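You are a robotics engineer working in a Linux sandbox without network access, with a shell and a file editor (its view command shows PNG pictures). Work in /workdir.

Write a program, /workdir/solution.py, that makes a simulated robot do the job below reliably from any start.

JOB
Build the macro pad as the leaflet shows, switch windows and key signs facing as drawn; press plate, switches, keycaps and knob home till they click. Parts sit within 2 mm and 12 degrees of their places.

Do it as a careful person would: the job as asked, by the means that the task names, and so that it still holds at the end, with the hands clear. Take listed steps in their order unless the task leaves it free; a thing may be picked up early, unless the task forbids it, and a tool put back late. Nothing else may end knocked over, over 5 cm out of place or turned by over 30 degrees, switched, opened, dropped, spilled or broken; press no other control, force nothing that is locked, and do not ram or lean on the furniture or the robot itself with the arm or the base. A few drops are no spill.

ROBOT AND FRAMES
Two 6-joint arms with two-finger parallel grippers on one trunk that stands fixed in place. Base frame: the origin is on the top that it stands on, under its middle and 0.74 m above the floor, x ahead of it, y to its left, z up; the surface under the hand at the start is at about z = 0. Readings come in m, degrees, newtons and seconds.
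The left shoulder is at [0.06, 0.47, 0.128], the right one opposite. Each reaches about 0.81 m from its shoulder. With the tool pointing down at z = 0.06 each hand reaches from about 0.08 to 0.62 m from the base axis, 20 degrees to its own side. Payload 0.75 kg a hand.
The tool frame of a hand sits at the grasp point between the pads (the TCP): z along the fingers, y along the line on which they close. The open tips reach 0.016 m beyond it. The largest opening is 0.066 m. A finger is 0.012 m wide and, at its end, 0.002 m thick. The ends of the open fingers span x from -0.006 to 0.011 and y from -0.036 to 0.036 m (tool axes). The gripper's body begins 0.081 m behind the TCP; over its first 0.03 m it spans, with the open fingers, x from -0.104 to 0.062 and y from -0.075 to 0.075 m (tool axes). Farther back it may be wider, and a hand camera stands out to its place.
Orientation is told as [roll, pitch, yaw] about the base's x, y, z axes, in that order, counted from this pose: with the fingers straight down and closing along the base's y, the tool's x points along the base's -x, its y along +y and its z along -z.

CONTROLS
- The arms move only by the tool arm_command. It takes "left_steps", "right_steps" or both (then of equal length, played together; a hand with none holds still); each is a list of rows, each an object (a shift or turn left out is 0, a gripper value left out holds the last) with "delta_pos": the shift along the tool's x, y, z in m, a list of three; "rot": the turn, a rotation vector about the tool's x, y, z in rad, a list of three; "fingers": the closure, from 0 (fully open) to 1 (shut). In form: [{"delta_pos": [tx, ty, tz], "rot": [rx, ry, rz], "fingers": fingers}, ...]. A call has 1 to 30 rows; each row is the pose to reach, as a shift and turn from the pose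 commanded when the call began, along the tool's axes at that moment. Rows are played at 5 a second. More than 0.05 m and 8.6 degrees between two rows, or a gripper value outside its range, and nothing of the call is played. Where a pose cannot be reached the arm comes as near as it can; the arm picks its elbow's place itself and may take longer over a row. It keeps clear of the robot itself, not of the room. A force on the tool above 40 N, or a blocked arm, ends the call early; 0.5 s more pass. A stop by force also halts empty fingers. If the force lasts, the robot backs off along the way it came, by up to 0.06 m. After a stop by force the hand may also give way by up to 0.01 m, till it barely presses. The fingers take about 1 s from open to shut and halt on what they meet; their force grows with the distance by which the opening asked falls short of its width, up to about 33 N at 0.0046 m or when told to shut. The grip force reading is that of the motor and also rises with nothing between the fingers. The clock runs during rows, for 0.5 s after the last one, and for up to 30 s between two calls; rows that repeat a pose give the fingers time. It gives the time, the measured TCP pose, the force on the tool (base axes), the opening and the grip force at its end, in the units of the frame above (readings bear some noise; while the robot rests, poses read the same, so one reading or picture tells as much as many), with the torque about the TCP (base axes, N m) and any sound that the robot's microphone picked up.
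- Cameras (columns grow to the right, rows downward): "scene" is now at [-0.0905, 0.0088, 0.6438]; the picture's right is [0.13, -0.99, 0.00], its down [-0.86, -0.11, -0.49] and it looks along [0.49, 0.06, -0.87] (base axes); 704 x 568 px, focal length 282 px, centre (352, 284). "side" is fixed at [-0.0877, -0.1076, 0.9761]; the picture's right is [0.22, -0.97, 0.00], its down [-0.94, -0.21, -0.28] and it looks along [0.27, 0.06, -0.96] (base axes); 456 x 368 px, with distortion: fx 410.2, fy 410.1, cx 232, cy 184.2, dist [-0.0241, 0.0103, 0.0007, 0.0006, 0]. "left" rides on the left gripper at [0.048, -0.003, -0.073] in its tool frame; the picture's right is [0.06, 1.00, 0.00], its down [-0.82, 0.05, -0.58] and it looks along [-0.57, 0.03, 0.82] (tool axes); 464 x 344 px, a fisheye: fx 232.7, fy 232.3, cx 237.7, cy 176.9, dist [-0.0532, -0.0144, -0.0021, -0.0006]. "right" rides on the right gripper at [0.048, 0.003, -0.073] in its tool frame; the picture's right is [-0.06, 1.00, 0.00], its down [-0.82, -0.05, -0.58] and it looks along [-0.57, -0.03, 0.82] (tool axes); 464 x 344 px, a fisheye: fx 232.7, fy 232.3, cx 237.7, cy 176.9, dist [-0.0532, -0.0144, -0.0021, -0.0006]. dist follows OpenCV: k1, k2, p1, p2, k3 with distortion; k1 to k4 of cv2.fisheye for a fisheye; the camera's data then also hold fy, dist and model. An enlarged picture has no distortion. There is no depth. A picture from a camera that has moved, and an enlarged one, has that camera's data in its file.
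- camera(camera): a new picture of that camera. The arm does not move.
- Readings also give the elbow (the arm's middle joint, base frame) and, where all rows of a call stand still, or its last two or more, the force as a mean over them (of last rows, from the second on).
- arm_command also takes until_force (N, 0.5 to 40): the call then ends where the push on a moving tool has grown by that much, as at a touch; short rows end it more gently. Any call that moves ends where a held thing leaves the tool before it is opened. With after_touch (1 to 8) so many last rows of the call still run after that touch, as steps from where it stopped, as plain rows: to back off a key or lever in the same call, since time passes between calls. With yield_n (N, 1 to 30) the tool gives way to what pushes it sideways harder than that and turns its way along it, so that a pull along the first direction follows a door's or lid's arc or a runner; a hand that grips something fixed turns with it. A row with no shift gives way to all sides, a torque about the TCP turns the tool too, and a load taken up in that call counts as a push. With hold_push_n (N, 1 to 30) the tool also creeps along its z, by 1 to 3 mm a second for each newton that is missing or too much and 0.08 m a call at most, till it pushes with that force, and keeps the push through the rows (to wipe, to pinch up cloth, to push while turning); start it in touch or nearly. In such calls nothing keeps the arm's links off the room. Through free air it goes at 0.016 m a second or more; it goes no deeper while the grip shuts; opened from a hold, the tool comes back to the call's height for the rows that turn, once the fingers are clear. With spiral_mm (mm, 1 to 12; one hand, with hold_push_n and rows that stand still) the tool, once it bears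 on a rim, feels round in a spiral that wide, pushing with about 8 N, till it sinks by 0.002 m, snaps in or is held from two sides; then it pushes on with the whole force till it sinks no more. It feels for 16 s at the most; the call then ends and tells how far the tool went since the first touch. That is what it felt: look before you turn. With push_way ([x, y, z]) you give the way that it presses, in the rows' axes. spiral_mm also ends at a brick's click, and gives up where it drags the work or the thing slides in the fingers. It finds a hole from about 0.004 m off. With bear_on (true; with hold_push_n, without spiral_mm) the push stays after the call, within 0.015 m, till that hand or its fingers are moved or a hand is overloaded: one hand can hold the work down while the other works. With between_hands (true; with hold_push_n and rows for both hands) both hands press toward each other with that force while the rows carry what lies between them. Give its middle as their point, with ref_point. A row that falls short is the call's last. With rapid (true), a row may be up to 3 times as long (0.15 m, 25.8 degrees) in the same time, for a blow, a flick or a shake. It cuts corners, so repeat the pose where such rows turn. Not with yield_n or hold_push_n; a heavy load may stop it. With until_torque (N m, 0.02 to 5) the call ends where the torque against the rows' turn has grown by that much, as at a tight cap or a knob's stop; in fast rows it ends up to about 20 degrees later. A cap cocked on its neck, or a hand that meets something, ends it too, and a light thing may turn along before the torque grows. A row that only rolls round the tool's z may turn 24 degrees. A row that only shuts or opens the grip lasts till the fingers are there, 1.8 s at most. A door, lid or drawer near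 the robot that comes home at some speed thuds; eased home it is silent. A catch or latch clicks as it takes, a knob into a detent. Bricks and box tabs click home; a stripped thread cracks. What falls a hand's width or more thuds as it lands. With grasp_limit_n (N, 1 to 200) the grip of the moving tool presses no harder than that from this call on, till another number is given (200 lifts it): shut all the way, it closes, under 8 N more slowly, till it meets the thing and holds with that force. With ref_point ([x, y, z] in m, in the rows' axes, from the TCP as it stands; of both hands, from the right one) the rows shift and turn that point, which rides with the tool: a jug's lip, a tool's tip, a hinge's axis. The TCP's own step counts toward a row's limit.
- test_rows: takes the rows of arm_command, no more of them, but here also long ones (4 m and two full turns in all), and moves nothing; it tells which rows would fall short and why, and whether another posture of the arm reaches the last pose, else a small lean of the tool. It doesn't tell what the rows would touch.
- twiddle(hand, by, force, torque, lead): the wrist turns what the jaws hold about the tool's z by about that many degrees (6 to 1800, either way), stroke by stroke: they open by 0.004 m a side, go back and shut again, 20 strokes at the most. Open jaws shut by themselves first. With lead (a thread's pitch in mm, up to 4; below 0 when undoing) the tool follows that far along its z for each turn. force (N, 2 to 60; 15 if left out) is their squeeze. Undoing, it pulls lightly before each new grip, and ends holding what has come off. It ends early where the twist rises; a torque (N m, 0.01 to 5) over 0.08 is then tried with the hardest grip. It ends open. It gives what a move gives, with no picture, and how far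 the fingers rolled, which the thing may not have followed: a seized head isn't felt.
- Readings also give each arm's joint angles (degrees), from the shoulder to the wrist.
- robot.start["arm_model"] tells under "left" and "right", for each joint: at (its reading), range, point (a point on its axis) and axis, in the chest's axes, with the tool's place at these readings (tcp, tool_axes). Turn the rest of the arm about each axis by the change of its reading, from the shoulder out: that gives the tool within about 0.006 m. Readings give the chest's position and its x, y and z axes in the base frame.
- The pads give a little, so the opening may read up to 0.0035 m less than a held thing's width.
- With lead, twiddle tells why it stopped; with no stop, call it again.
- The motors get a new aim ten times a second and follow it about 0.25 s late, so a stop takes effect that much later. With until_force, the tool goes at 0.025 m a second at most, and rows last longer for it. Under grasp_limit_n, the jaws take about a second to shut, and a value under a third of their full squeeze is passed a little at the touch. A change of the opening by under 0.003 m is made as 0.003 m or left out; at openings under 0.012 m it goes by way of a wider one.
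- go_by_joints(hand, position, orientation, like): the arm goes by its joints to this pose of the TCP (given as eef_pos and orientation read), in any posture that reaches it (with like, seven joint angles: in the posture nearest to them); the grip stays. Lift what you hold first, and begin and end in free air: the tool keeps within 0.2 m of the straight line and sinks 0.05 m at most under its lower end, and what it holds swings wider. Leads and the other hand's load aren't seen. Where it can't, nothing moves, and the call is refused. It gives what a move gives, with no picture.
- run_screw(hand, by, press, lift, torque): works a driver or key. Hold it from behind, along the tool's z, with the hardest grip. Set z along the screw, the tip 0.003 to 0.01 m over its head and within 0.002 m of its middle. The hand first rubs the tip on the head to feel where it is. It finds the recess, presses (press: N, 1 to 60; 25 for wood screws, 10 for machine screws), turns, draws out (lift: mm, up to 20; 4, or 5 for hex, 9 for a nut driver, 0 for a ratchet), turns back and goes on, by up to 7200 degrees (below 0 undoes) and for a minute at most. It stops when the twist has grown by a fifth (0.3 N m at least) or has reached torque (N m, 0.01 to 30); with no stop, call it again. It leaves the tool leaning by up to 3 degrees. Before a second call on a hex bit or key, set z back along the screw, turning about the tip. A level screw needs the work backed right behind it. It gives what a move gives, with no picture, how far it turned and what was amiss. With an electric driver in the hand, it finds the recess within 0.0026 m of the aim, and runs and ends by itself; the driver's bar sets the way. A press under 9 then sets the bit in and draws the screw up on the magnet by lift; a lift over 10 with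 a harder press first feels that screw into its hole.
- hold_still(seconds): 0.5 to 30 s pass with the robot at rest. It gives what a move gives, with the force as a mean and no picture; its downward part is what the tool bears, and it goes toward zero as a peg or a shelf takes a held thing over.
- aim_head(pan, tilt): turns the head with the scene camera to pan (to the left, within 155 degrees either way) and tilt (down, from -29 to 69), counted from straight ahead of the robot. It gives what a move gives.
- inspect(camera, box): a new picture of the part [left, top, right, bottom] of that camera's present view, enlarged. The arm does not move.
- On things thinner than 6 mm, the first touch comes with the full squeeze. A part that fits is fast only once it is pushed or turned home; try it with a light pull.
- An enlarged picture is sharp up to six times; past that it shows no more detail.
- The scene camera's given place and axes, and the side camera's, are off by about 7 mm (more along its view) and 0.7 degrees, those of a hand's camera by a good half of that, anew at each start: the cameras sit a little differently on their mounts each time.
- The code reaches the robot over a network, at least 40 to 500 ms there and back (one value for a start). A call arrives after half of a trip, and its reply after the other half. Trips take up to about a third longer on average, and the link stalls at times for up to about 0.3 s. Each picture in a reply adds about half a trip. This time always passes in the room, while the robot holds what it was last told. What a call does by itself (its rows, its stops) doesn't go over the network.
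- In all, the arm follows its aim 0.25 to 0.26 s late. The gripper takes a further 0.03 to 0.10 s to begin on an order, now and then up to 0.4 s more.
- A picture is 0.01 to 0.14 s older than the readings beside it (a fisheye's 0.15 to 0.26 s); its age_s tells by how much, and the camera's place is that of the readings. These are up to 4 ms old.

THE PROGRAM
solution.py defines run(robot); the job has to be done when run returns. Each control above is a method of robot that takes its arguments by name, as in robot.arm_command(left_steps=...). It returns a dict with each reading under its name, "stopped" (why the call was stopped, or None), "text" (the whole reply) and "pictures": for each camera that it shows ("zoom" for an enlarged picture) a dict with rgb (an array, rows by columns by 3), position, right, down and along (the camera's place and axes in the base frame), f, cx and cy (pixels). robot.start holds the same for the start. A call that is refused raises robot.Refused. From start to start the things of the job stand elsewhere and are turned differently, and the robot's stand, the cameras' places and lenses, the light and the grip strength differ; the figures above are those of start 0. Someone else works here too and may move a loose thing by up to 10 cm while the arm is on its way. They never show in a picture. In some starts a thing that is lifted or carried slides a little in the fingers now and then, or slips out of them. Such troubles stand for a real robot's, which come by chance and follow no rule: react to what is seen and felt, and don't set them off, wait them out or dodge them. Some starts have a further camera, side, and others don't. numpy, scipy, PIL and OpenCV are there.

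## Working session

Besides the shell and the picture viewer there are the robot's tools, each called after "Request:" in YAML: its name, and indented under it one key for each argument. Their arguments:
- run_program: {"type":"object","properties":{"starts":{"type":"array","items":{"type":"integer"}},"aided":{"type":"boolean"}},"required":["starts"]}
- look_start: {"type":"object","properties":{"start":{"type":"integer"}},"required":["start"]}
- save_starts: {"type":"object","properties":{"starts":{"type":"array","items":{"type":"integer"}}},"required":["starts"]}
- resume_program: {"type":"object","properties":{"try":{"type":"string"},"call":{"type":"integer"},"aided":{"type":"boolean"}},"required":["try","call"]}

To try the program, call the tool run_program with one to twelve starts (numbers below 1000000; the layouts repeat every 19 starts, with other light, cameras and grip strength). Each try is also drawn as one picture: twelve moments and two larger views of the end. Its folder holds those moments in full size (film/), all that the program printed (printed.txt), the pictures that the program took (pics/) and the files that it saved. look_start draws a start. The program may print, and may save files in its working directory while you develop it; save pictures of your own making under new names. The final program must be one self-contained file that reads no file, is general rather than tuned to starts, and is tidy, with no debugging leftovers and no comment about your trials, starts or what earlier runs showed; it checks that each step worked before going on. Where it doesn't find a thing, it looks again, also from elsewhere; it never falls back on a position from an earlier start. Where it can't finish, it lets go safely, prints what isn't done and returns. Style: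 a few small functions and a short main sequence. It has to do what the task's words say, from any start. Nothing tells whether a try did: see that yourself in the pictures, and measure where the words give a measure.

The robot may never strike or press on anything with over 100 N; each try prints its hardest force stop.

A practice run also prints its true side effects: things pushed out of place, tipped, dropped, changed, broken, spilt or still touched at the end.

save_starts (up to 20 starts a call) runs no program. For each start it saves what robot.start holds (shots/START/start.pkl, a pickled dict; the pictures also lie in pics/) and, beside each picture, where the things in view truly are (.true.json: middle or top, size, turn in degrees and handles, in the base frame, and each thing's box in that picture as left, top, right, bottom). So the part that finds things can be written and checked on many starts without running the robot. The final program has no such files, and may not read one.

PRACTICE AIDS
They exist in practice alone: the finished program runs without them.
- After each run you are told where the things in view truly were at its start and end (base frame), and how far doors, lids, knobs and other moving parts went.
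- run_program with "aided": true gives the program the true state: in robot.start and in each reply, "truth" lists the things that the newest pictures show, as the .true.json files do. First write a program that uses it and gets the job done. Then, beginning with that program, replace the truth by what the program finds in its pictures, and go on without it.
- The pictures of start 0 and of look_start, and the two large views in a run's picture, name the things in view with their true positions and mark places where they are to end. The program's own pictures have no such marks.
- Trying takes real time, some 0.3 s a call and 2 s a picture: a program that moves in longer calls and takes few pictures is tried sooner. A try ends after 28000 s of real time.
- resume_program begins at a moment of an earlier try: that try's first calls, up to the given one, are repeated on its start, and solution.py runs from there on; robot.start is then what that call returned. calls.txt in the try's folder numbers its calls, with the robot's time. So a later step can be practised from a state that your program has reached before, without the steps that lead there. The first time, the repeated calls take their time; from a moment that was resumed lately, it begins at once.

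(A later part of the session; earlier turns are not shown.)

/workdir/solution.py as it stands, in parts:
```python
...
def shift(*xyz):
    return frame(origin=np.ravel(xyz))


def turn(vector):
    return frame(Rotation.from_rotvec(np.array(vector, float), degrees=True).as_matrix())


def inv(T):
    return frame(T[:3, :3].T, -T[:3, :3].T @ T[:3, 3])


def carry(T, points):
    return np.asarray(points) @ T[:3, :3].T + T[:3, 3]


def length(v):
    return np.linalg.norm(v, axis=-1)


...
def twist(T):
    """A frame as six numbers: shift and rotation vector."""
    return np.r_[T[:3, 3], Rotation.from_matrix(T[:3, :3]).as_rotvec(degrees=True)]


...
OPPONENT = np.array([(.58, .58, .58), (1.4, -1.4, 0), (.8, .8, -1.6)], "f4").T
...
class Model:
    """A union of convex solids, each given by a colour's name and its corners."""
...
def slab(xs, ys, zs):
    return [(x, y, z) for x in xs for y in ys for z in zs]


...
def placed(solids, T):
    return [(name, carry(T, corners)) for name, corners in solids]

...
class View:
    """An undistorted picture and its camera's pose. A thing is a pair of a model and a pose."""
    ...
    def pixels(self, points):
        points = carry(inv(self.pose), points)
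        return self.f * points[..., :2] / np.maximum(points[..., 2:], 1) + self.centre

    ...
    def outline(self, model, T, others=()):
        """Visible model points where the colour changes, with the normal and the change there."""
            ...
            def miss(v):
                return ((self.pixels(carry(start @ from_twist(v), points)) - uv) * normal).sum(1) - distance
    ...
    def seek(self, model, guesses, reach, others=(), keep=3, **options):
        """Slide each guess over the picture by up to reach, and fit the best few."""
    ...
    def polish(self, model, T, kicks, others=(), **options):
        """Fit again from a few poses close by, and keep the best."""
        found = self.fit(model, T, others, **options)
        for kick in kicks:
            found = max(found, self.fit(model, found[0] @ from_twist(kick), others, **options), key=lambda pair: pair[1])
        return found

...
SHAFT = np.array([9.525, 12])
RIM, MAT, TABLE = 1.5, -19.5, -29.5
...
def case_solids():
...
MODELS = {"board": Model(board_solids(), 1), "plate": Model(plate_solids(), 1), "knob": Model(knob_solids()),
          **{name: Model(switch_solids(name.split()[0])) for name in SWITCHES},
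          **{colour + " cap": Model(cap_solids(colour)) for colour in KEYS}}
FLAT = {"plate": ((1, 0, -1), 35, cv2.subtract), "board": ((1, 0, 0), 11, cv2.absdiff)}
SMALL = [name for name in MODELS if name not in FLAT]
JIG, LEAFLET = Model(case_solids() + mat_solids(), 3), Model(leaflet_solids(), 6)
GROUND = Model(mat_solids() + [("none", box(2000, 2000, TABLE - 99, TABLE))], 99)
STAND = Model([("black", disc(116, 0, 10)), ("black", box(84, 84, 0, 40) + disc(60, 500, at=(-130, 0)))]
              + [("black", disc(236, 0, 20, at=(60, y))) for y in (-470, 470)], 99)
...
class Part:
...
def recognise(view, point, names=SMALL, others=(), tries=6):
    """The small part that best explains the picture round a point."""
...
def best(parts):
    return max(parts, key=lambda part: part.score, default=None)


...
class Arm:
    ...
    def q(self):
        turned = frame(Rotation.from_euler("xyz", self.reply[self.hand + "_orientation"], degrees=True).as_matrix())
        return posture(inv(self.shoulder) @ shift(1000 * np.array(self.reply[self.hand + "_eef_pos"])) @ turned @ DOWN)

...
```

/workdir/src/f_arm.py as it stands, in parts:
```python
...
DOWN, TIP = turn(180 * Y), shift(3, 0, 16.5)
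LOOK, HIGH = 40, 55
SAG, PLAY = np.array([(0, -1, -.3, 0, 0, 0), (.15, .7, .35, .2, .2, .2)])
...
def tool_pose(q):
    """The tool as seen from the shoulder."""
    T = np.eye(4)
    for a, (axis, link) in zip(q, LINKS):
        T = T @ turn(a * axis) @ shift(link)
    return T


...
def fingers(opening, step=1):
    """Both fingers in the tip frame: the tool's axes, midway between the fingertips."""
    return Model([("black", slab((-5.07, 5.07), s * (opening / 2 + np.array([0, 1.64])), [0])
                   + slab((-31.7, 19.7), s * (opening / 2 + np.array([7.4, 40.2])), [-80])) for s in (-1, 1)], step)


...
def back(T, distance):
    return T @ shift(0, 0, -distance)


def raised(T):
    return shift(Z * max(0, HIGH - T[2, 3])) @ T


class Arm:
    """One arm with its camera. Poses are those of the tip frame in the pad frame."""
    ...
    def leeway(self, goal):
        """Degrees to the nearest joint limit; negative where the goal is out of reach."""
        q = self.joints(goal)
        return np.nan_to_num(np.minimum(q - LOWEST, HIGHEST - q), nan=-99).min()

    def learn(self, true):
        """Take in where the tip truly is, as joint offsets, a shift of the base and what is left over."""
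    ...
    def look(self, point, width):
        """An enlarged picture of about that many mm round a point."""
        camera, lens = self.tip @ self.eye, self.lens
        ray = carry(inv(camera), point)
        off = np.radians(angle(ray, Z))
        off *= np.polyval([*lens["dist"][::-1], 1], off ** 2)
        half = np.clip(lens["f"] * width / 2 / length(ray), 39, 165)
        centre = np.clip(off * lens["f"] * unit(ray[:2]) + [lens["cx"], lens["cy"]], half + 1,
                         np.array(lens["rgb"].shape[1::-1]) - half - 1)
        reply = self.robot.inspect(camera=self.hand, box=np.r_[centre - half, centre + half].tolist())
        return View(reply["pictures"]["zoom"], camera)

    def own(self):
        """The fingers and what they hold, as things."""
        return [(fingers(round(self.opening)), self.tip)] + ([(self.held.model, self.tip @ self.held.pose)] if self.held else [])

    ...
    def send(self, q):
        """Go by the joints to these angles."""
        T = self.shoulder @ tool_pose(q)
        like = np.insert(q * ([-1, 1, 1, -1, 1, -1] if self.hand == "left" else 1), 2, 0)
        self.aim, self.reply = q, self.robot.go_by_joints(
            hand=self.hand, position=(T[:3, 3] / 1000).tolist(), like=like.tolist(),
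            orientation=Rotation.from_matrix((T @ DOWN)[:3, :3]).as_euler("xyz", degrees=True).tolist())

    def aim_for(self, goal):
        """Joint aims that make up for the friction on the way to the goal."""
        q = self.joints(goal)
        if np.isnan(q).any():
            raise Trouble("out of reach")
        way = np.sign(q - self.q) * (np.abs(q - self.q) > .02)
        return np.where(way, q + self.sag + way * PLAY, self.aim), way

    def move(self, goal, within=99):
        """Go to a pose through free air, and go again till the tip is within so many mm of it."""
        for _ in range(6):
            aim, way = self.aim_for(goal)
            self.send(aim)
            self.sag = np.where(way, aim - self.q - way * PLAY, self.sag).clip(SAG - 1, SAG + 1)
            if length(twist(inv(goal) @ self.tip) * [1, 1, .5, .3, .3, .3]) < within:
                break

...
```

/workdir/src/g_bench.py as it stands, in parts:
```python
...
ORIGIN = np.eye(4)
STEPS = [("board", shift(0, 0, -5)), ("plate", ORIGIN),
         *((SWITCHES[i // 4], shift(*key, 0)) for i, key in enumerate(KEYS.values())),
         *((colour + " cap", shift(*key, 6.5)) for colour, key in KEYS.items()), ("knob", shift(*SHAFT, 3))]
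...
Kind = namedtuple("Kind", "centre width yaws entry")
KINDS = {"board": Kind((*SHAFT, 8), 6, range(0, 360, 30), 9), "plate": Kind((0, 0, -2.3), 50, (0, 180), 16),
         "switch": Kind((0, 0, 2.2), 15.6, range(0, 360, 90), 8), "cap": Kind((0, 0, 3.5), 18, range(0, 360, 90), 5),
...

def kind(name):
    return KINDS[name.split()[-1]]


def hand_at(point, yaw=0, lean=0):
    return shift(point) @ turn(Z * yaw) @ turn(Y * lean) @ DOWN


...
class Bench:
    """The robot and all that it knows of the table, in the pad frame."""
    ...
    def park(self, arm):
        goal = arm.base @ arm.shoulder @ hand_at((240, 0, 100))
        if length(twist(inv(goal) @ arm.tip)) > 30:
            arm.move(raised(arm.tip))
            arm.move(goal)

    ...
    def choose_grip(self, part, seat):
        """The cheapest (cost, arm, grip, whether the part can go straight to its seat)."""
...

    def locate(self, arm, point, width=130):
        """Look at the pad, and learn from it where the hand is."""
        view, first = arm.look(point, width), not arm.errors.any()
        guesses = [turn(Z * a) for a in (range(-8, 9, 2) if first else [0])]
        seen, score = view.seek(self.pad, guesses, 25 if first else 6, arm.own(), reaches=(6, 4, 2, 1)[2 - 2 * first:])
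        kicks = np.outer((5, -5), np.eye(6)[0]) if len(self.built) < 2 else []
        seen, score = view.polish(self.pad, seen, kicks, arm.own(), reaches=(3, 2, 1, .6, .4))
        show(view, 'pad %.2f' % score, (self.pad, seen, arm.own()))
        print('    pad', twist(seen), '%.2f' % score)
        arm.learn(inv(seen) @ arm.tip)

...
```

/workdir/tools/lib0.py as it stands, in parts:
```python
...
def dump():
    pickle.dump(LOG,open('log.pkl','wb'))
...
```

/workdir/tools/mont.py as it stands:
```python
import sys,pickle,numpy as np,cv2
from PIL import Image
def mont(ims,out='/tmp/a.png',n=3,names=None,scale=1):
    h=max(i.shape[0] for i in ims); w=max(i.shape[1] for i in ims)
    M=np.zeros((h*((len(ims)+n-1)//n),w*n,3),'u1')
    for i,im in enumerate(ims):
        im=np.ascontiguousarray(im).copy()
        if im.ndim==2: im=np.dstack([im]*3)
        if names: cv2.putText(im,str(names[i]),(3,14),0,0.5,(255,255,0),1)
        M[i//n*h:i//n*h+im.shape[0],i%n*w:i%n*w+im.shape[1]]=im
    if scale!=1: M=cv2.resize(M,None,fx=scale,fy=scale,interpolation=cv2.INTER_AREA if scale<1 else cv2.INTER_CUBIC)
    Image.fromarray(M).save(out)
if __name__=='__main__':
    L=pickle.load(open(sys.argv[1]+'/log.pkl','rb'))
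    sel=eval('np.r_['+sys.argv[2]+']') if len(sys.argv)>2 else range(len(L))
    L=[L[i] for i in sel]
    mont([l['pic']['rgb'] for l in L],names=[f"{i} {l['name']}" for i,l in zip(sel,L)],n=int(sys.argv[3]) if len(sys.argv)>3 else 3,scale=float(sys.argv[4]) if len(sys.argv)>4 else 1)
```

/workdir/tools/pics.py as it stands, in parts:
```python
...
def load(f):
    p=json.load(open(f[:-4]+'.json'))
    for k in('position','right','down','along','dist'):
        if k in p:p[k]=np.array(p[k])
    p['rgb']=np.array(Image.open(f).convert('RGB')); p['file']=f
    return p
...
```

View /tmp/a.png

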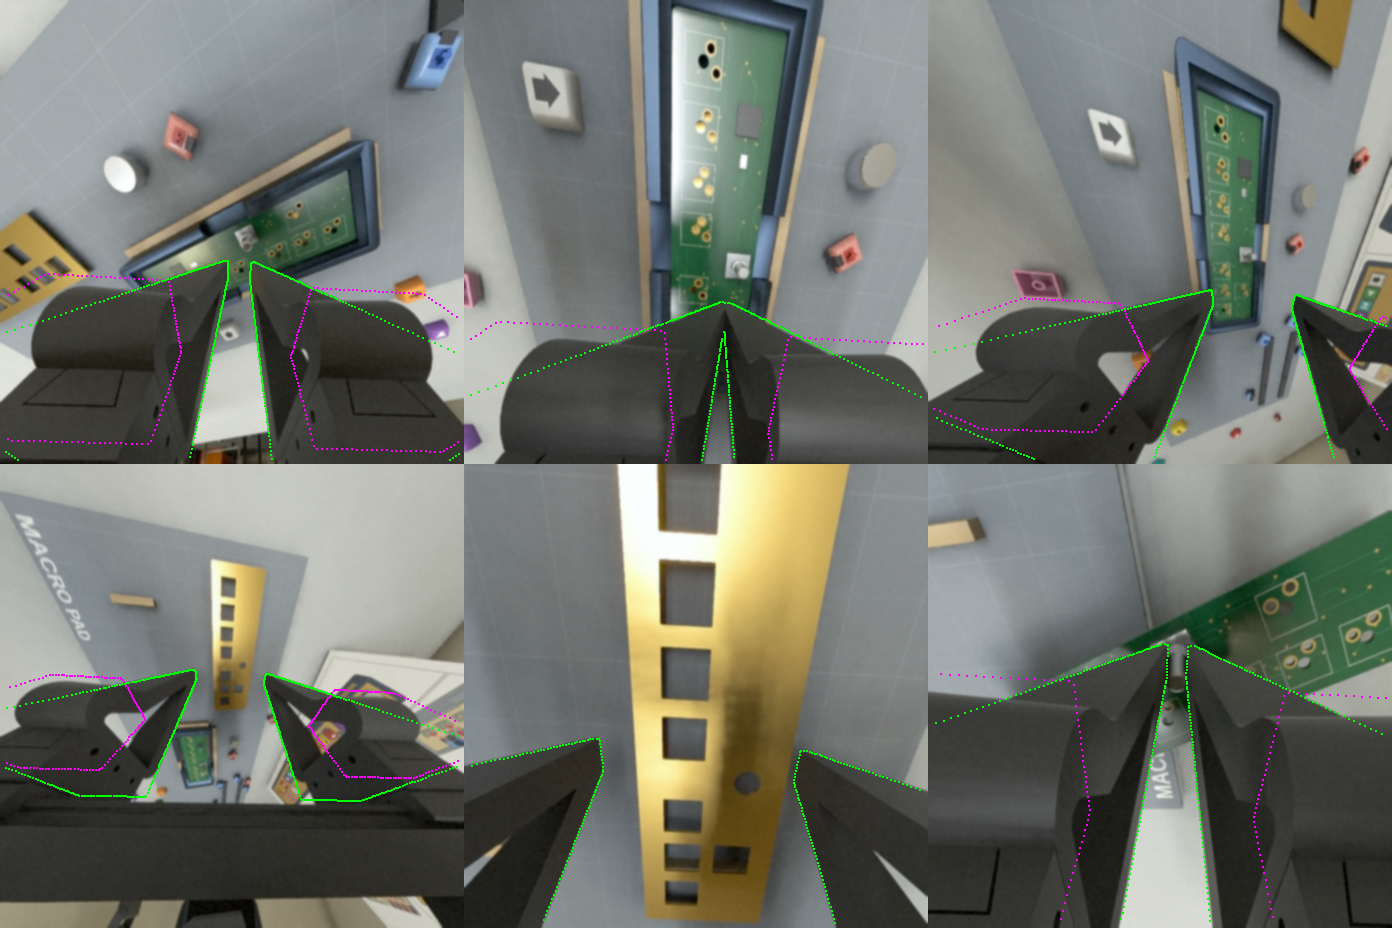

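```bash
cd /workdir; cp -r src old/src2; python3 - <<'EOF'
import re
s=open('src/f_arm.py').read()
s=s.replace('''    return Model([("black", slab((-5.07, 5.07), s * (opening / 2 + np.array([0, 1.64])), [0])
                   + slab((-31.7, 19.7), s * (opening / 2 + np.array([7.4, 40.2])), [-80])) for s in (-1, 1)], step)
''','''    blade = slab((-5.07, 5.07), (0, 1.64), [0]) + slab((-31.7, 19.7), (7.4, 40.2), [-80])
    knuckle = slab((0, 23), (10, 34), (-57, -80))
    return Model([("black", np.add(corners, [0, opening / 2, 0]) * [1, side, 1])
                  for corners in (blade, knuckle) for side in (-1, 1)], step)
''')
a=s.index('    def move(self'); s=s[:a]+'''    def miss(self, goal):
        """How far the tip is from a pose, where height and turns count for less."""
        return length(twist(inv(goal) @ self.tip) * [1, 1, .4, .3, .3, .3])

    def move(self, goal, within=99):
        """Go to a pose through free air, and go again till the tip is within about so many mm of it."""
        for count in range(15):
            aim, way = self.aim_for(goal)
            self.send(aim)
            self.sag = (self.sag + .4 * np.abs(way) * (aim - self.q - way * PLAY - self.sag)).clip(SAG - .6, SAG + .6)
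            if self.miss(goal) < within + .03 * count:
                break
        if within < 99: print('      moved', count + 1, twist(inv(goal) @ self.tip))  #D

    def clear(self, T):
        """The pose lifted and drawn away from the leaflet and the trunk, where the hand can turn freely."""
        return shift(0, np.clip(T[1, 3], self.base[1, 3] + 150, 60) - T[1, 3], 0) @ raised(T)

    def travel(self, goal):
        """Up, across and down."""
        if self.miss(goal) > 15:
            for T in (raised(self.tip), self.clear(self.tip), self.clear(goal), raised(goal)):
                if self.miss(T) > 8 and self.leeway(T) > 0:
                    self.move(T)
        self.move(goal)

    def can(self, goal):
        return min(self.leeway(T) for T in (goal, back(goal, LOOK), self.clear(back(goal, LOOK)))) > 0

    def rows(self, rows, **options):
        self.reply = self.robot.arm_command(**{self.hand + "_steps": rows}, **options)

    def glide(self, step, **options):
        """Go straight by a step of six numbers in the tool's axes."""
        self.rows([{"delta_pos": (v[:3] / 1000).tolist(), "rot": np.radians(v[3:]).tolist()}
                   for v in np.linspace(0, step, 3 + int(length(step) / 8))[1:]], **options)
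        self.aim = self.q + self.sag

    def reach(self, goal, force):
        """After a move, go straight on to a pose, or till the hand meets that force."""
        self.glide(twist(inv(tool_pose(self.aim)) @ tool_pose(self.aim_for(goal)[0])), until_force=force)

    def lift(self, height):
        self.glide(np.r_[height * self.tip[2, :3], 0, 0, 0])

    def push(self, force, rows=6, **options):
        """Press straight down; tells whether something clicked."""
        self.rows([{}] * rows, hold_push_n=force, push_way=(-self.tip[2, :3]).tolist(), **options)
        return "click" in self.reply["text"]

    def grip(self, opening, squeeze=200):
        self.rows([{"fingers": float(1 - min(opening / 66, 1))}] * 2, grasp_limit_n=squeeze)
'''
s=s.replace("way = np.sign(q - self.q) * (np.abs(q - self.q) > .02)","way = np.sign(q - self.q) * (np.abs(q - self.q) > .03)")
s=s.replace('''        return View(reply["pictures"]["zoom"], camera)
''','''        note(self, reply, camera)  #D
        return View(reply["pictures"]["zoom"], camera)
''')
open('src/f_arm.py','w').write(s)

s=open('src/g_bench.py').read()
s=s.replace('Kind((*SHAFT, 8), 6, range(0, 360, 30), 9)','Kind((*SHAFT, 10), 6, (0, 180), 9)').replace('shift(0, 0, -5))','shift(0, 0, -5.5))')
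a=s.index('    def locate(self'); s=s[:a]+'''    def calibrate(self, arm):
        """Look at the empty case from several sides, to learn the arm's errors."""
        side = 1 if arm.hand == "left" else -1
        poses = [hand_at((x, y, 60), yaw, lean) for x, y, yaw, lean in LOOKOUTS]
        for T in poses:
            if arm.can(T):
                arm.travel(T)
                self.locate(arm, 0 * Z, 200)

    def locate(self, arm, point, width=130):
        """Look at the pad, and learn from it where the hand is."""
        view, first = arm.look(point, width), not arm.errors.any()
        guesses = [turn(Z * a) for a in (range(-8, 9, 2) if first else [0])]
        seen, score = view.seek(self.pad, guesses, 25 if first else 6, arm.own(), reaches=(6, 4, 2, 1)[2 - 2 * first:])
        kicks = np.outer((5, -5), np.eye(6)[0]) if len(self.built) < 2 else []
        seen, score = view.polish(self.pad, seen, kicks, arm.own(), reaches=(3, 2, 1, .6, .4))
        show(view, 'pad %.2f' % score, (self.pad, seen, arm.own()))  #D
        print('    pad', twist(seen), '%.2f' % score)  #D
        if score > .5:
            arm.learn(inv(seen) @ arm.tip)

    def refit(self, arm, part, width, others):
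        view = arm.look(part.middle, width)
        T, score = view.seek(part.model, [part.pose], 5, others, slack=(8, 15))
        show(view, part.name + ' %.2f' % score, (part.model, T, others))  #D
        print('    refit', part.name, twist(inv(part.pose) @ T), '%.2f' % score)  #D
        return Part(part.name, T, score)

    def pick(self, part, seat):
        cost, arm, grip, direct = self.choose_grip(part, seat)
        print('pick', part.name, twist(part.pose), cost, arm.hand, twist(grip), direct)  #D
        size = 2 * length(part.model.corners - part.model.middle).max()
        for other in self.arms:
            if other is not arm:
                self.park(other)
        arm.grip(66)
        for _ in range(3):
            arm.travel(back(part.pose @ grip, LOOK))
            view = arm.look(part.middle, size + 50)
            if part.name in FLAT:
                part.pose, part.score = view.seek(part.model, [part.pose @ turn(Z * a) for a in (-4, 0, 4)], 15, arm.own(), reaches=(4, 3, 2, 1, .6))
            else:
                found = recognise(view, part.middle, others=arm.own())
                print('    found', found.name, twist(inv(part.pose) @ found.pose), found.score)  #D
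                part.pose, part.score = found.pose, found.score
            show(view, 'first %.2f' % part.score, (*part.thing, arm.own()))  #D
            cost, arm, grip, direct = self.choose_grip(part, seat)
            if arm.miss(back(part.pose @ grip, LOOK)) < 15:
                break
        arm.move(back(part.pose @ grip, 18))
        part.pose = self.refit(arm, part, min(size + 15, 130), arm.own()).pose
        arm.grip(kind(part.name).width + 8)
        arm.move(back(part.pose @ grip, 12), 1.2)
        arm.reach(part.pose @ grip, 14)
        said(arm, 'down'); print('    miss', twist(inv(part.pose @ grip) @ arm.tip))  #D
        arm.grip(0)
        said(arm, 'grip')  #D
        arm.held = Part(part.name, inv(arm.tip) @ part.pose, 1)
        self.loose.remove(part)
        arm.lift(30)
        said(arm, 'lifted')  #D
        self.in_hand(arm)
        return arm

    def in_hand(self, arm):
        held = Part(arm.held.name, arm.tip @ arm.held.pose, 1)
        arm.held.pose = inv(arm.tip) @ self.refit(arm, held, 130 if held.name in FLAT else 36, arm.own()[:1]).pose
        print('    held', twist(inv(arm.held.pose) @ DOWN))  #D

    def hover(self, arm, seat, offset=(0, 0, 0)):
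        entry = kind(arm.held.name).entry
        goal = lambda height: shift(Z * height + offset) @ seat @ inv(arm.held.pose)
        arm.travel(goal(entry + 22))
        arm.move(goal(entry + 8))
        self.in_hand(arm)
        if arm.held.name in SMALL:
            self.locate(arm, seat[:3, 3], 110)
        arm.move(goal(entry + 2.5), .6)
        return goal

    def add(self, name, seat):
        self.built.append((name, seat))
        self.pad = Model(self.pad.solids + placed(MODELS[name].solids, seat), 1.2)
'''
s=s.replace('''

def kind(name):''','''LOOKOUTS = [(0, -20, 90, 0), (-10, 0, 180, 0), (10, 0, 0, 0), (20, 0, 0, -25), (-20, 0, 180, -25), (-20, 0, 0, 25), (20, 0, 180, 25)]


def kind(name):''')
open('src/g_bench.py','w').write(s)
EOF
cat > tools/tail.py <<'EOF'

# ================= development tail
import pickle, time, os, glob
np.set_printoptions(precision=2,suppress=True,linewidth=170)
NOTES={}; CALLS=[0]
class Counted:
    def __init__(s,robot): s.r=robot; s.start=robot.start; s.Refused=robot.Refused
    def __getattr__(s,k):
        f=getattr(s.r,k)
        def g(**kw): CALLS[0]+=1; return f(**kw)
        return g
def draw(view,things,s=1):
    im=cv2.resize((255*np.clip(view.soft@np.linalg.inv(OPPONENT),0,1)**1.6).astype('u1'),None,fx=s,fy=s,interpolation=cv2.INTER_CUBIC)
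    for (m,t,oth),col in zip(things,[(0,255,0),(255,0,255),(0,255,255),(255,255,0)]*19):
        Q,n,c=view.outline(m,t,oth); uv=view.pixels(carry(t,Q))
        for u in uv:
            u=np.round((u+.5)*s-.5).astype(int); im[max(u[1],0):u[1]+1,max(u[0],0):u[0]+2]=col
    return im
def show(view,label,*things):
    im=draw(view,[(t[0],t[1],t[2] if len(t)>2 else ()) for t in things]); cv2.putText(im,f'{CALLS[0]} {label}',(3,14),0,.5,(255,255,0),1)
    n=CALLS[0]; k=len(glob.glob(f'v{n:04d}*.jpg'))
    cv2.imwrite(f'v{n:04d}_{k}.jpg',im[...,::-1],[1,90])
def note(A,reply,camera):
    NOTES[CALLS[0]]=dict(hand=A.hand,pose=camera,tip=A.tip,opening=A.opening,held=A.held and (A.held.name,A.held.pose),truth=reply.get('truth'))
    pickle.dump(NOTES,open('notes.pkl','wb'))
def said(A,label=''):
    t=A.reply['text']; print('   ',CALLS[0],label,'tip',twist(A.tip@DOWN),'F',A.force,'w %.1f'%A.opening,'t %.0f'%A.reply['time_s'],(A.reply['stopped'] or '')[:90],'|',[l[:200] for l in t.split('\n') if not l.startswith(('left_','right_','time_s','chest','head','stopped')) and 'joints allow' not in l])
def truth(B,what):
    r=B.robot.camera(camera='scene'); print('    truth',[(t['name'],t['centre'],t['yaw'],t['tilt'],t['foot_top_z']) for t in r.get('truth',[]) if what in t['name']])
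def where(A,seat): print('    part off',twist(inv(seat)@A.tip@A.held.pose))
def checkpoint(B):
    d={k:v for k,v in B.__dict__.items() if k not in('robot','arms','loose','fixed','pad')}
    d['_arms']=[{k:v for k,v in A.__dict__.items() if k not in('robot','held')}|{'held':A.held and A.held.__dict__} for A in B.arms]
    for a in d['_arms']: a['reply']={k:v for k,v in a['reply'].items() if k!='pictures'}; a['lens']=dict(a['lens'],rgb=np.zeros((344,464,0)))
    d['_loose']=[p.__dict__ for p in B.loose]; d['_fixed']=[t[1] for t in B.fixed]; d['_n']=CALLS[0]
    pickle.dump(d,open(f'state{CALLS[0]:04d}.pkl','wb')); print('== checkpoint',CALLS[0],'built',len(B.built),'cpu %.0f'%time.process_time())
def restore(robot,run,n):
    d=pickle.load(open(glob.glob(f'/workdir/runs/{run}*/state{n:04d}.pkl')[0],'rb')); B=Bench.__new__(Bench); B.robot=robot; CALLS[0]=d.pop('_n'); B.arms=[]
    for a in d.pop('_arms'):
        A=Arm.__new__(Arm); A.__dict__.update(a); A.robot=robot; A.held=A.held and Part(**A.held); B.arms.append(A)
    B.loose=[Part(**p) for p in d.pop('_loose')]; B.fixed=list(zip((GROUND,LEAFLET,STAND),d.pop('_fixed')))
    built=d.pop('built'); B.__dict__.update(d); B.built=[]; B.pad=Model(case_solids(),1.5)
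    for name,seat in built: B.add(name,seat)
    return B
EOF
cat > tools/vs.py <<'EOF'
import sys,glob,numpy as np,cv2
sys.path.insert(0,'/workdir/tools')
from mont import mont
d=glob.glob('/workdir/runs/%03d_start%s*'%(int(sys.argv[1]),sys.argv[2]))[0]
fs=sorted(glob.glob(d+'/v*.jpg'))
if len(sys.argv)>3 and sys.argv[3]!='all':
    sel=set(eval('np.r_['+sys.argv[3]+']')); fs=[f for f in fs if int(f.split('/')[-1][1:5]) in sel]
ims=[cv2.imread(f) for f in fs]; ims=[i[...,::-1] for i in ims if i is not None]
ims=[cv2.resize(i,(464,464*i.shape[0]//i.shape[1]),interpolation=cv2.INTER_AREA) if i.shape[1]>464 and len(ims)>1 else i for i in ims]
mont(ims,n=int(sys.argv[4]) if len(sys.argv)>4 else 4,scale=float(sys.argv[5]) if len(sys.argv)>5 else 1)
EOF
cat > /tmp/e.py <<'EOF'
def run(robot):
    B=Bench(Counted(robot)); L=B.arms[0]
    B.calibrate(L); print(L.errors); checkpoint(B)
    for name,seat in STEPS[:2]:
        A=B.pick(best(p for p in B.loose if p.name==name),seat); checkpoint(B)
        goal=B.hover(A,seat); where(A,seat); said(A); checkpoint(B)
        if name=='plate': A.move(goal(5),.6); where(A,seat); said(A)
        A.push(5); where(A,seat); said(A,'push')
        B.in_hand(A); where(A,seat)
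        A.push(10,spiral_mm=3); where(A,seat); said(A,'spiral')
        B.in_hand(A); where(A,seat)
        A.grip(kind(name).width+6); said(A,'open'); A.held=None; A.lift(45); A.grip(66); truth(B,name)
        B.refit(A,Part(name,seat,1),180,A.own()+[(B.pad,ORIGIN)])
        B.add(name,seat); B.locate(A,(0,0,0),180); checkpoint(B)
EOF
cat src/*.py tools/tail.py /tmp/e.py > solution.py
```

```text
(no output)
```

Request:
run_program:
  starts: [1]
  aided: true

```text
start 1: the program ran to its end; ended at 173 s after 114 calls; force stops 0; side effects: none; picture: runs/018_start1/film.png
truly, at the start (base frame, m): green circuit board middle [0.178, 0.251, 0.02], turned -161.0 degrees; brass switch plate middle [0.35, 0.245, 0.018], turned -90.0 degrees; red pad switch middle [0.361, 0.052, 0.019], turned -53.0 degrees; red pad switch middle [0.434, 0.133, 0.009], turned -47.0 degrees; red pad switch middle [0.41, -0.068, 0.019], turned -98.0 degrees; red pad switch middle [0.405, -0.308, 0.008], turned 7.0 degrees; blue pad switch middle [0.41, -0.105, 0.019], turned 162.0 degrees; blue pad switch middle [0.334, -0.063, 0.019], turned 62.0 degrees; blue pad switch middle [0.378, -0.043, 0.019], turned 152.0 degrees; blue pad switch middle [0.321, -0.172, 0.017], turned -10.0 degrees; white pad keycap middle [0.222, 0.097, 0.016], turned -90.0 degrees; green pad keycap middle [0.17, -0.143, 0.006], turned -78.0 degrees; teal pad keycap middle [0.162, -0.286, 0.006], turned -145.0 degrees; purple pad keycap middle [0.122, -0.094, 0.006], turned -178.0 degrees; red pad keycap middle [0.301, -0.298, 0.006], turned -131.0 degrees; yellow pad keycap middle [0.21, -0.19, 0.016], turned -159.0 degrees
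truly, at the end (base frame, m): green circuit board middle [0.291, 0.05, 0.033], turned -90.0 degrees; brass switch plate middle [0.293, 0.048, 0.04], turned -105.0 degrees; red pad switch middle [0.361, 0.052, 0.019], turned -53.0 degrees; red pad switch middle [0.434, 0.133, 0.009], turned -47.0 degrees; red pad switch middle [0.41, -0.068, 0.019], turned -98.0 degrees; red pad switch middle [0.405, -0.308, 0.008], turned 7.0 degrees; blue pad switch middle [0.41, -0.105, 0.019], turned 162.0 degrees; blue pad switch middle [0.334, -0.063, 0.019], turned 62.0 degrees; blue pad switch middle [0.378, -0.043, 0.019], turned 152.0 degrees; blue pad switch middle [0.321, -0.172, 0.017], turned -10.0 degrees; white pad keycap middle [0.222, 0.097, 0.016], turned -90.0 degrees; green pad keycap middle [0.17, -0.143, 0.006], turned -78.0 degrees; teal pad keycap middle [0.162, -0.286, 0.006], turned -145.0 degrees; purple pad keycap middle [0.122, -0.094, 0.006], turned -178.0 degrees; red pad keycap middle [0.301, -0.298, 0.006], turned -131.0 degrees; yellow pad keycap middle [0.21, -0.19, 0.016], turned -159.0 degrees
[]
    truth [('green circuit board', [0.289, 0.051, 0.033], -90.0, 0, [0.022, 0.044])]
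    refit board [ -9.75  -4.1   -3.28 -10.78  -4.38   1.42] 0.55
    pad [-3.74 -3.38 -1.39 -3.35  5.38 -0.24] 0.66
== checkpoint 63 built 1 cpu 25
pick plate [-194.2    58.39   -8.05    1.67   -0.59   -0.41] 0.5313838352128127 left [  0.    0.   -3.3   0.  180.    0. ] True
    refit plate [-0.92  0.03 -1.03 -1.37 -0.14 -0.9 ] 0.41
      moved 1 [-0.14 -0.88  0.66  0.04 -0.14  0.19]
    72 down tip [-195.3    62.49   -9.17    0.93   -2.76   -0.49] F [1.3 0.2 1.8] w 58.1 t 116  | []
    miss [ 1.44  1.01 -0.58 -0.07  0.03 -0.25]
    73 grip tip [-195.29   62.49   -9.57    0.93   -2.76   -0.39] F [-1.3  0.8  5.6] w 49.0 t 118  | []
    74 lifted tip [-197.88   59.13    7.62   -0.63   -1.69   -0.5 ] F [ 1.2 -0.3 -3.6] w 49.0 t 119  | []
    refit plate [-1.22  1.03 -0.04  0.54 -1.03  0.6 ] 0.70
    held [-0.28 -0.06 -3.08 -0.46  1.06 -0.25]
== checkpoint 75 built 1 cpu 26
    refit plate [-0.47  0.08 -0.27  1.19 -0.36  0.1 ] 0.63
    held [ 0.17 -0.2  -2.81 -1.65  1.42 -0.36]
      moved 9 [-0.28  0.54 -0.46 -0.17 -0.18  0.31]
    part off [ 0.28  0.54 18.94  0.16 -0.19 -0.31]
    89  tip [ 0.46  0.35 16.14 -1.48  1.24 -0.67] F [ 0.8 -0.6 10.3] w 49.0 t 133  | []
== checkpoint 89 built 1 cpu 26
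      moved 15 [ 5.31  8.88 -0.1  -0.13  0.18 -0.85]
    part off [-5.25  8.91  4.98  0.15  0.2   0.84]
    104  tip [-5.08  8.72  2.17 -1.51  1.61  0.49] F [ 0. 10.  9.] w 2.3 t 147  | []
    part off [-5.24  8.91  4.88  0.15  0.2   0.84]
    105 push tip [-5.08  8.72  2.07 -1.51  1.61  0.49] F [-2.2 14.4  6.8] w 2.3 t 149  | []
    refit plate [ -3.59 -11.72  -2.21   1.15   0.78  -0.34] 0.23
    held [ 3.7  11.53 -0.77 -2.8   0.64 -0.04]
    part off [-8.67 -2.86  2.65  1.3   0.99  0.5 ]
    part off [-12.37  -7.94   1.97   0.77  -1.71  -5.2 ]
    107 spiral tip [-7.61  3.22  1.47 -2.   -0.95 -5.28] F [-8.2  5.8 10. ] w 0.8 t 166  | ['the left tool went since the first touch: [-0.0059, 0.0029, -0.0003]']
    refit plate [-1.42  4.52 -1.33  4.61  0.33  0.58] 0.24
    held [ 5.19  6.99  0.02 -7.41  0.32 -0.66]
    part off [-13.33  -3.29   0.66   5.38  -1.59  -4.55]
    109 open tip [-7.96  2.92 -2.39 -2.37 -0.56 -4.65] F [-4.1 -0.2  5.9] w 55.1 t 169  | []
    truth [('brass switch plate', [0.293, 0.048, 0.04], -105.0, 24, [0.027, 0.053])]
    refit plate [ 5.15 14.48  0.47 -8.31 -0.02  1.7 ] 0.30
    pad [ 0.01 13.57  0.19  0.09  0.32  0.96] 0.31
== checkpoint 114 built 2 cpu 27
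```

```bash
cd /workdir; head -48 runs/018_start1/printed.txt | cut -c1-220; python3 tools/vs.py 18 1 all 5 0.7
```

```text
    pad [ 7.07 10.88  6.19  4.61 -1.59  0.49] 0.61
    pad [ 5.37  0.32 -7.16 -8.51  0.09  0.95] 0.70
    pad [-2.57  0.97  0.53 -6.73  1.05  0.  ] 0.83
    pad [-0.5  -0.76  1.51 -2.88 -2.27  0.95] 0.69
    pad [ 3.45 -1.01  1.46 -2.27 -0.6   0.61] 0.71
    pad [-2.09 -1.24 -1.61 -0.4   2.   -0.52] 0.81
    pad [-3.59 -2.99 -4.36 -1.14  2.23 -1.28] 0.81
[ -0.52  -0.15  -0.64   1.81   1.34   0.44  -4.42 -14.55  -3.94]
== checkpoint 34 built 0 cpu 23
pick board [-201.78 -109.47  -19.92    5.4     5.81  -70.94] 2.229918650071954 left [  9.53  12.     9.     0.   180.     0.  ] True
    refit board [ 0.7   1.59 -0.36 -4.61  0.94  1.14] 0.84
      moved 2 [ 0.52  0.63 -1.65 -0.44  0.26 -0.02]
    44 down tip [-190.25 -114.03   -9.79    3.75    7.38  -71.2 ] F [-0.7 -0.9  2.6] w 13.7 t 71  | []
    miss [-0.14 -0.09  0.57  0.23 -0.1   0.38]
    45 grip tip [-190.57 -114.04  -10.29    3.66    7.44  -71.1 ] F [-0.7  0.8  5.9] w 5.7 t 73  | []
    46 lifted tip [-197.49 -114.92   13.05    2.62    8.41  -70.78] F [ 1.1 -0.1 -3.9] w 5.7 t 74  | []
    refit board [ 0.37 -0.17  0.57 -2.9  -0.14 -0.61] 0.77
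    held [ 9.16 11.49  7.91  2.56  0.05  0.32]
== checkpoint 47 built 0 cpu 24
    refit board [-0.02  0.02  0.07  1.38  0.09 -0.04] 0.78
    held [ 9.16 11.66  7.58  1.19 -0.04  0.36]
      moved 1 [ 0.23  0.21  0.72 -0.15  0.13  0.02]
    part off [-0.25  0.25 10.78  0.15  0.13 -0.02]
    53  tip [ 8.93 11.89 12.87  1.34  0.09  0.34] F [-1.5  5.1  0.2] w 5.7 t 81  | []
== checkpoint 53 built 0 cpu 24
    part off [ 2.84  2.11  7.75  0.45 -0.47 -0.04]
    54 push tip [11.94 13.7  10.    1.64 -0.51  0.33] F [-1.4  2.6  8.3] w 5.7 t 83  | []
    refit board [-0.1  -0.41 -0.07  2.42  2.66 -0.19] 0.74
    held [ 8.86 12.42  7.56 -1.25 -2.69  0.58]
    part off [ 2.74  1.7   7.68  2.88  2.19 -0.21]
    part off [-2.28 -2.4   1.22  3.37  1.49  0.46]
    56 spiral tip [ 6.69  9.63  3.76  2.14 -1.23  0.98] F [-1.  1.  1.] w 5.7 t 100 stopped in row 6 (left hand): it sank and bears again, or is held from two sides; the comm | ['the left tool went since the first touch:
    refit board [-0.46 -0.31  1.1  -1.04  0.89 -0.59] 0.68
    held [ 9.09 12.71  6.83 -0.19 -3.6   1.14]
    part off [-2.71 -2.78  2.31  2.32  2.39 -0.09]
    58 open tip [ 6.69  9.63  3.86  2.14 -1.23  0.98] F [-1.1  0.4 -0.7] w 11.8 t 101  | []
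    truth [('green circuit board', [0.289, 0.051, 0.033], -90.0, 0, [0.022, 0.044])]
    refit board [ -9.75  -4.1   -3.28 -10.78  -4.38   1.42] 0.55
    pad [-3.74 -3.38 -1.39 -3.35  5.38 -0.24] 0.66
== checkpoint 63 built 1 cpu 25
pick plate [-194.2    58.39   -8.05    1.67   -0.59   -0.41] 0.5313838352128127 left [  0.    0.   -3.3   0.  180.    0. ] True
    refit plate [-0.92  0.03 -1.03 -1.37 -0.14 -0.9 ] 0.41
      moved 1 [-0.14 -0.88  0.66  0.04 -0.14  0.19]
    72 down tip [-195.3    62.49   -9.17    0.93   -2.76   -0.49] F [1.3 0.2 1.8] w 58.1 t 116  | []
    miss [ 1.44  1.01 -0.58 -0.07  0.03 -0.25]
    73 grip tip [-195.29   62.49   -9.57    0.93   -2.76   -0.39] F [-1.3  0.8  5.6] w 49.0 t 118  | []
    74 lifted tip [-197.88   59.13    7.62   -0.63   -1.69   -0.5 ] F [ 1.2 -0.3 -3.6] w 49.0 t 119  | []
    refit plate [-1.22  1.03 -0.04  0.54 -1.03  0.6 ] 0.70
```

View /tmp/a.png

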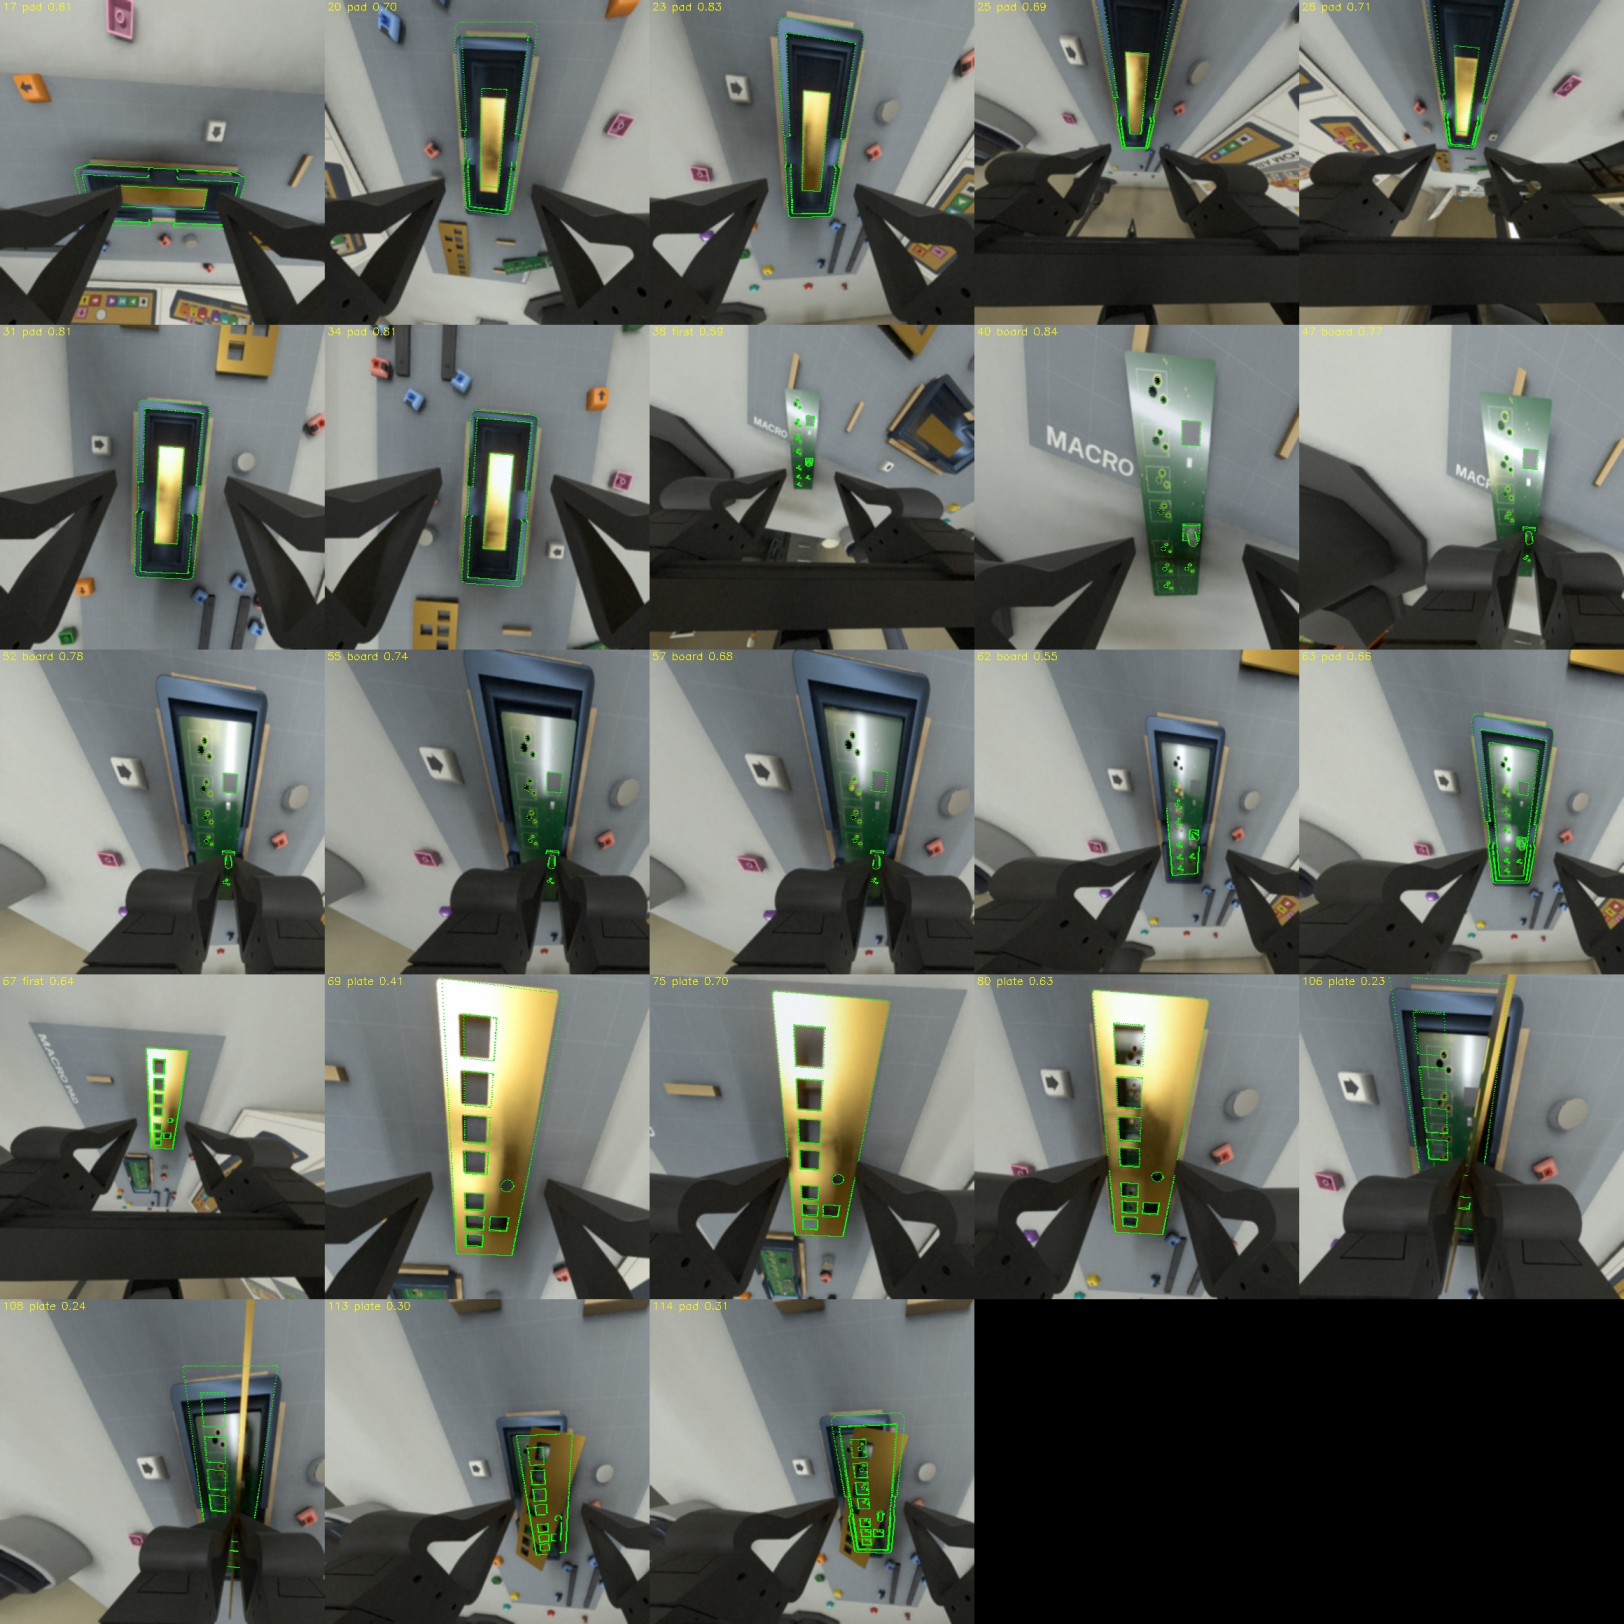

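```bash
cd /workdir; cat > /tmp/e.py <<'EOF'
def run(robot):
    B=Bench(Counted(robot)); out=dict(views=[],arms={}); D=[]
    for A in B.arms:
        S=turn(Z*180*(A.hand=='left'))
        out['arms'][A.hand]=dict(base=A.base,shoulder=A.shoulder,eye=A.eye)
        for x,y,z,yaw,lean in [(25,0,80,0,25),(25,0,80,55,25),(25,0,80,-55,25),(40,0,75,0,0),(20,0,75,180,0),(60,0,75,180,-15),(20,20,75,90,0),(20,-20,75,-90,0),(20,0,45,0,0),(0,0,45,180,0)]:
            T=S@hand_at((x,y,z),yaw,lean)
            if A.leeway(T)>0:
                A.move(raised(T)); A.move(T); v=A.look(0*Z,200); out['views'].append((A.hand,CALLS[0],A.q,(x,y,z,yaw,lean)))
        B.park(A)
    pickle.dump(out,open('cal.pkl','wb'))
    A=B.arms[0]; A.grip(0)
    spots=[np.array([x,y,MAT]) for x in range(-120,0,10) for y in (-75,70,90)]
    p=max(spots,key=lambda p:min(length(p-q.middle) for q in B.loose)); 
    A.travel(hand_at(p+40*Z,0)); A.push(4); z=A.tip[2,3]; print('touch',z-MAT); p[2]=z
    for rep in range(2):
      for yaw in (0,180):
        A.move(hand_at(p+30*Z,yaw))
        for mode,f in (('push',3),('push',8),('spiral',10),('reach',3),('reach',5),('reach',8),('move',0)):
            A.move(hand_at(p+25*Z,yaw)); A.move(hand_at(p+10*Z,yaw),.6); T=A.tip; F=A.force; t=A.reply['time_s']
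            if mode=='push': A.push(f,rows=2)
            elif mode=='spiral':
                if rep: continue
                A.push(f,rows=2,spiral_mm=2)
            elif mode=='reach': A.reach(hand_at(p-3*Z,yaw),f)
            else: A.move(hand_at(p+2*Z,yaw))
            print('R',mode,f,'from',T[:3,3]-p,'to',A.tip[:3,3]-p,'F',F,A.force,'%.1f'%(A.reply['time_s']-t),(A.reply['stopped'] or '')[:60])
    A.move(hand_at(p+30*Z,yaw))
EOF
cat src/*.py tools/tail.py /tmp/e.py > solution.py
```

```text
(no output)
```

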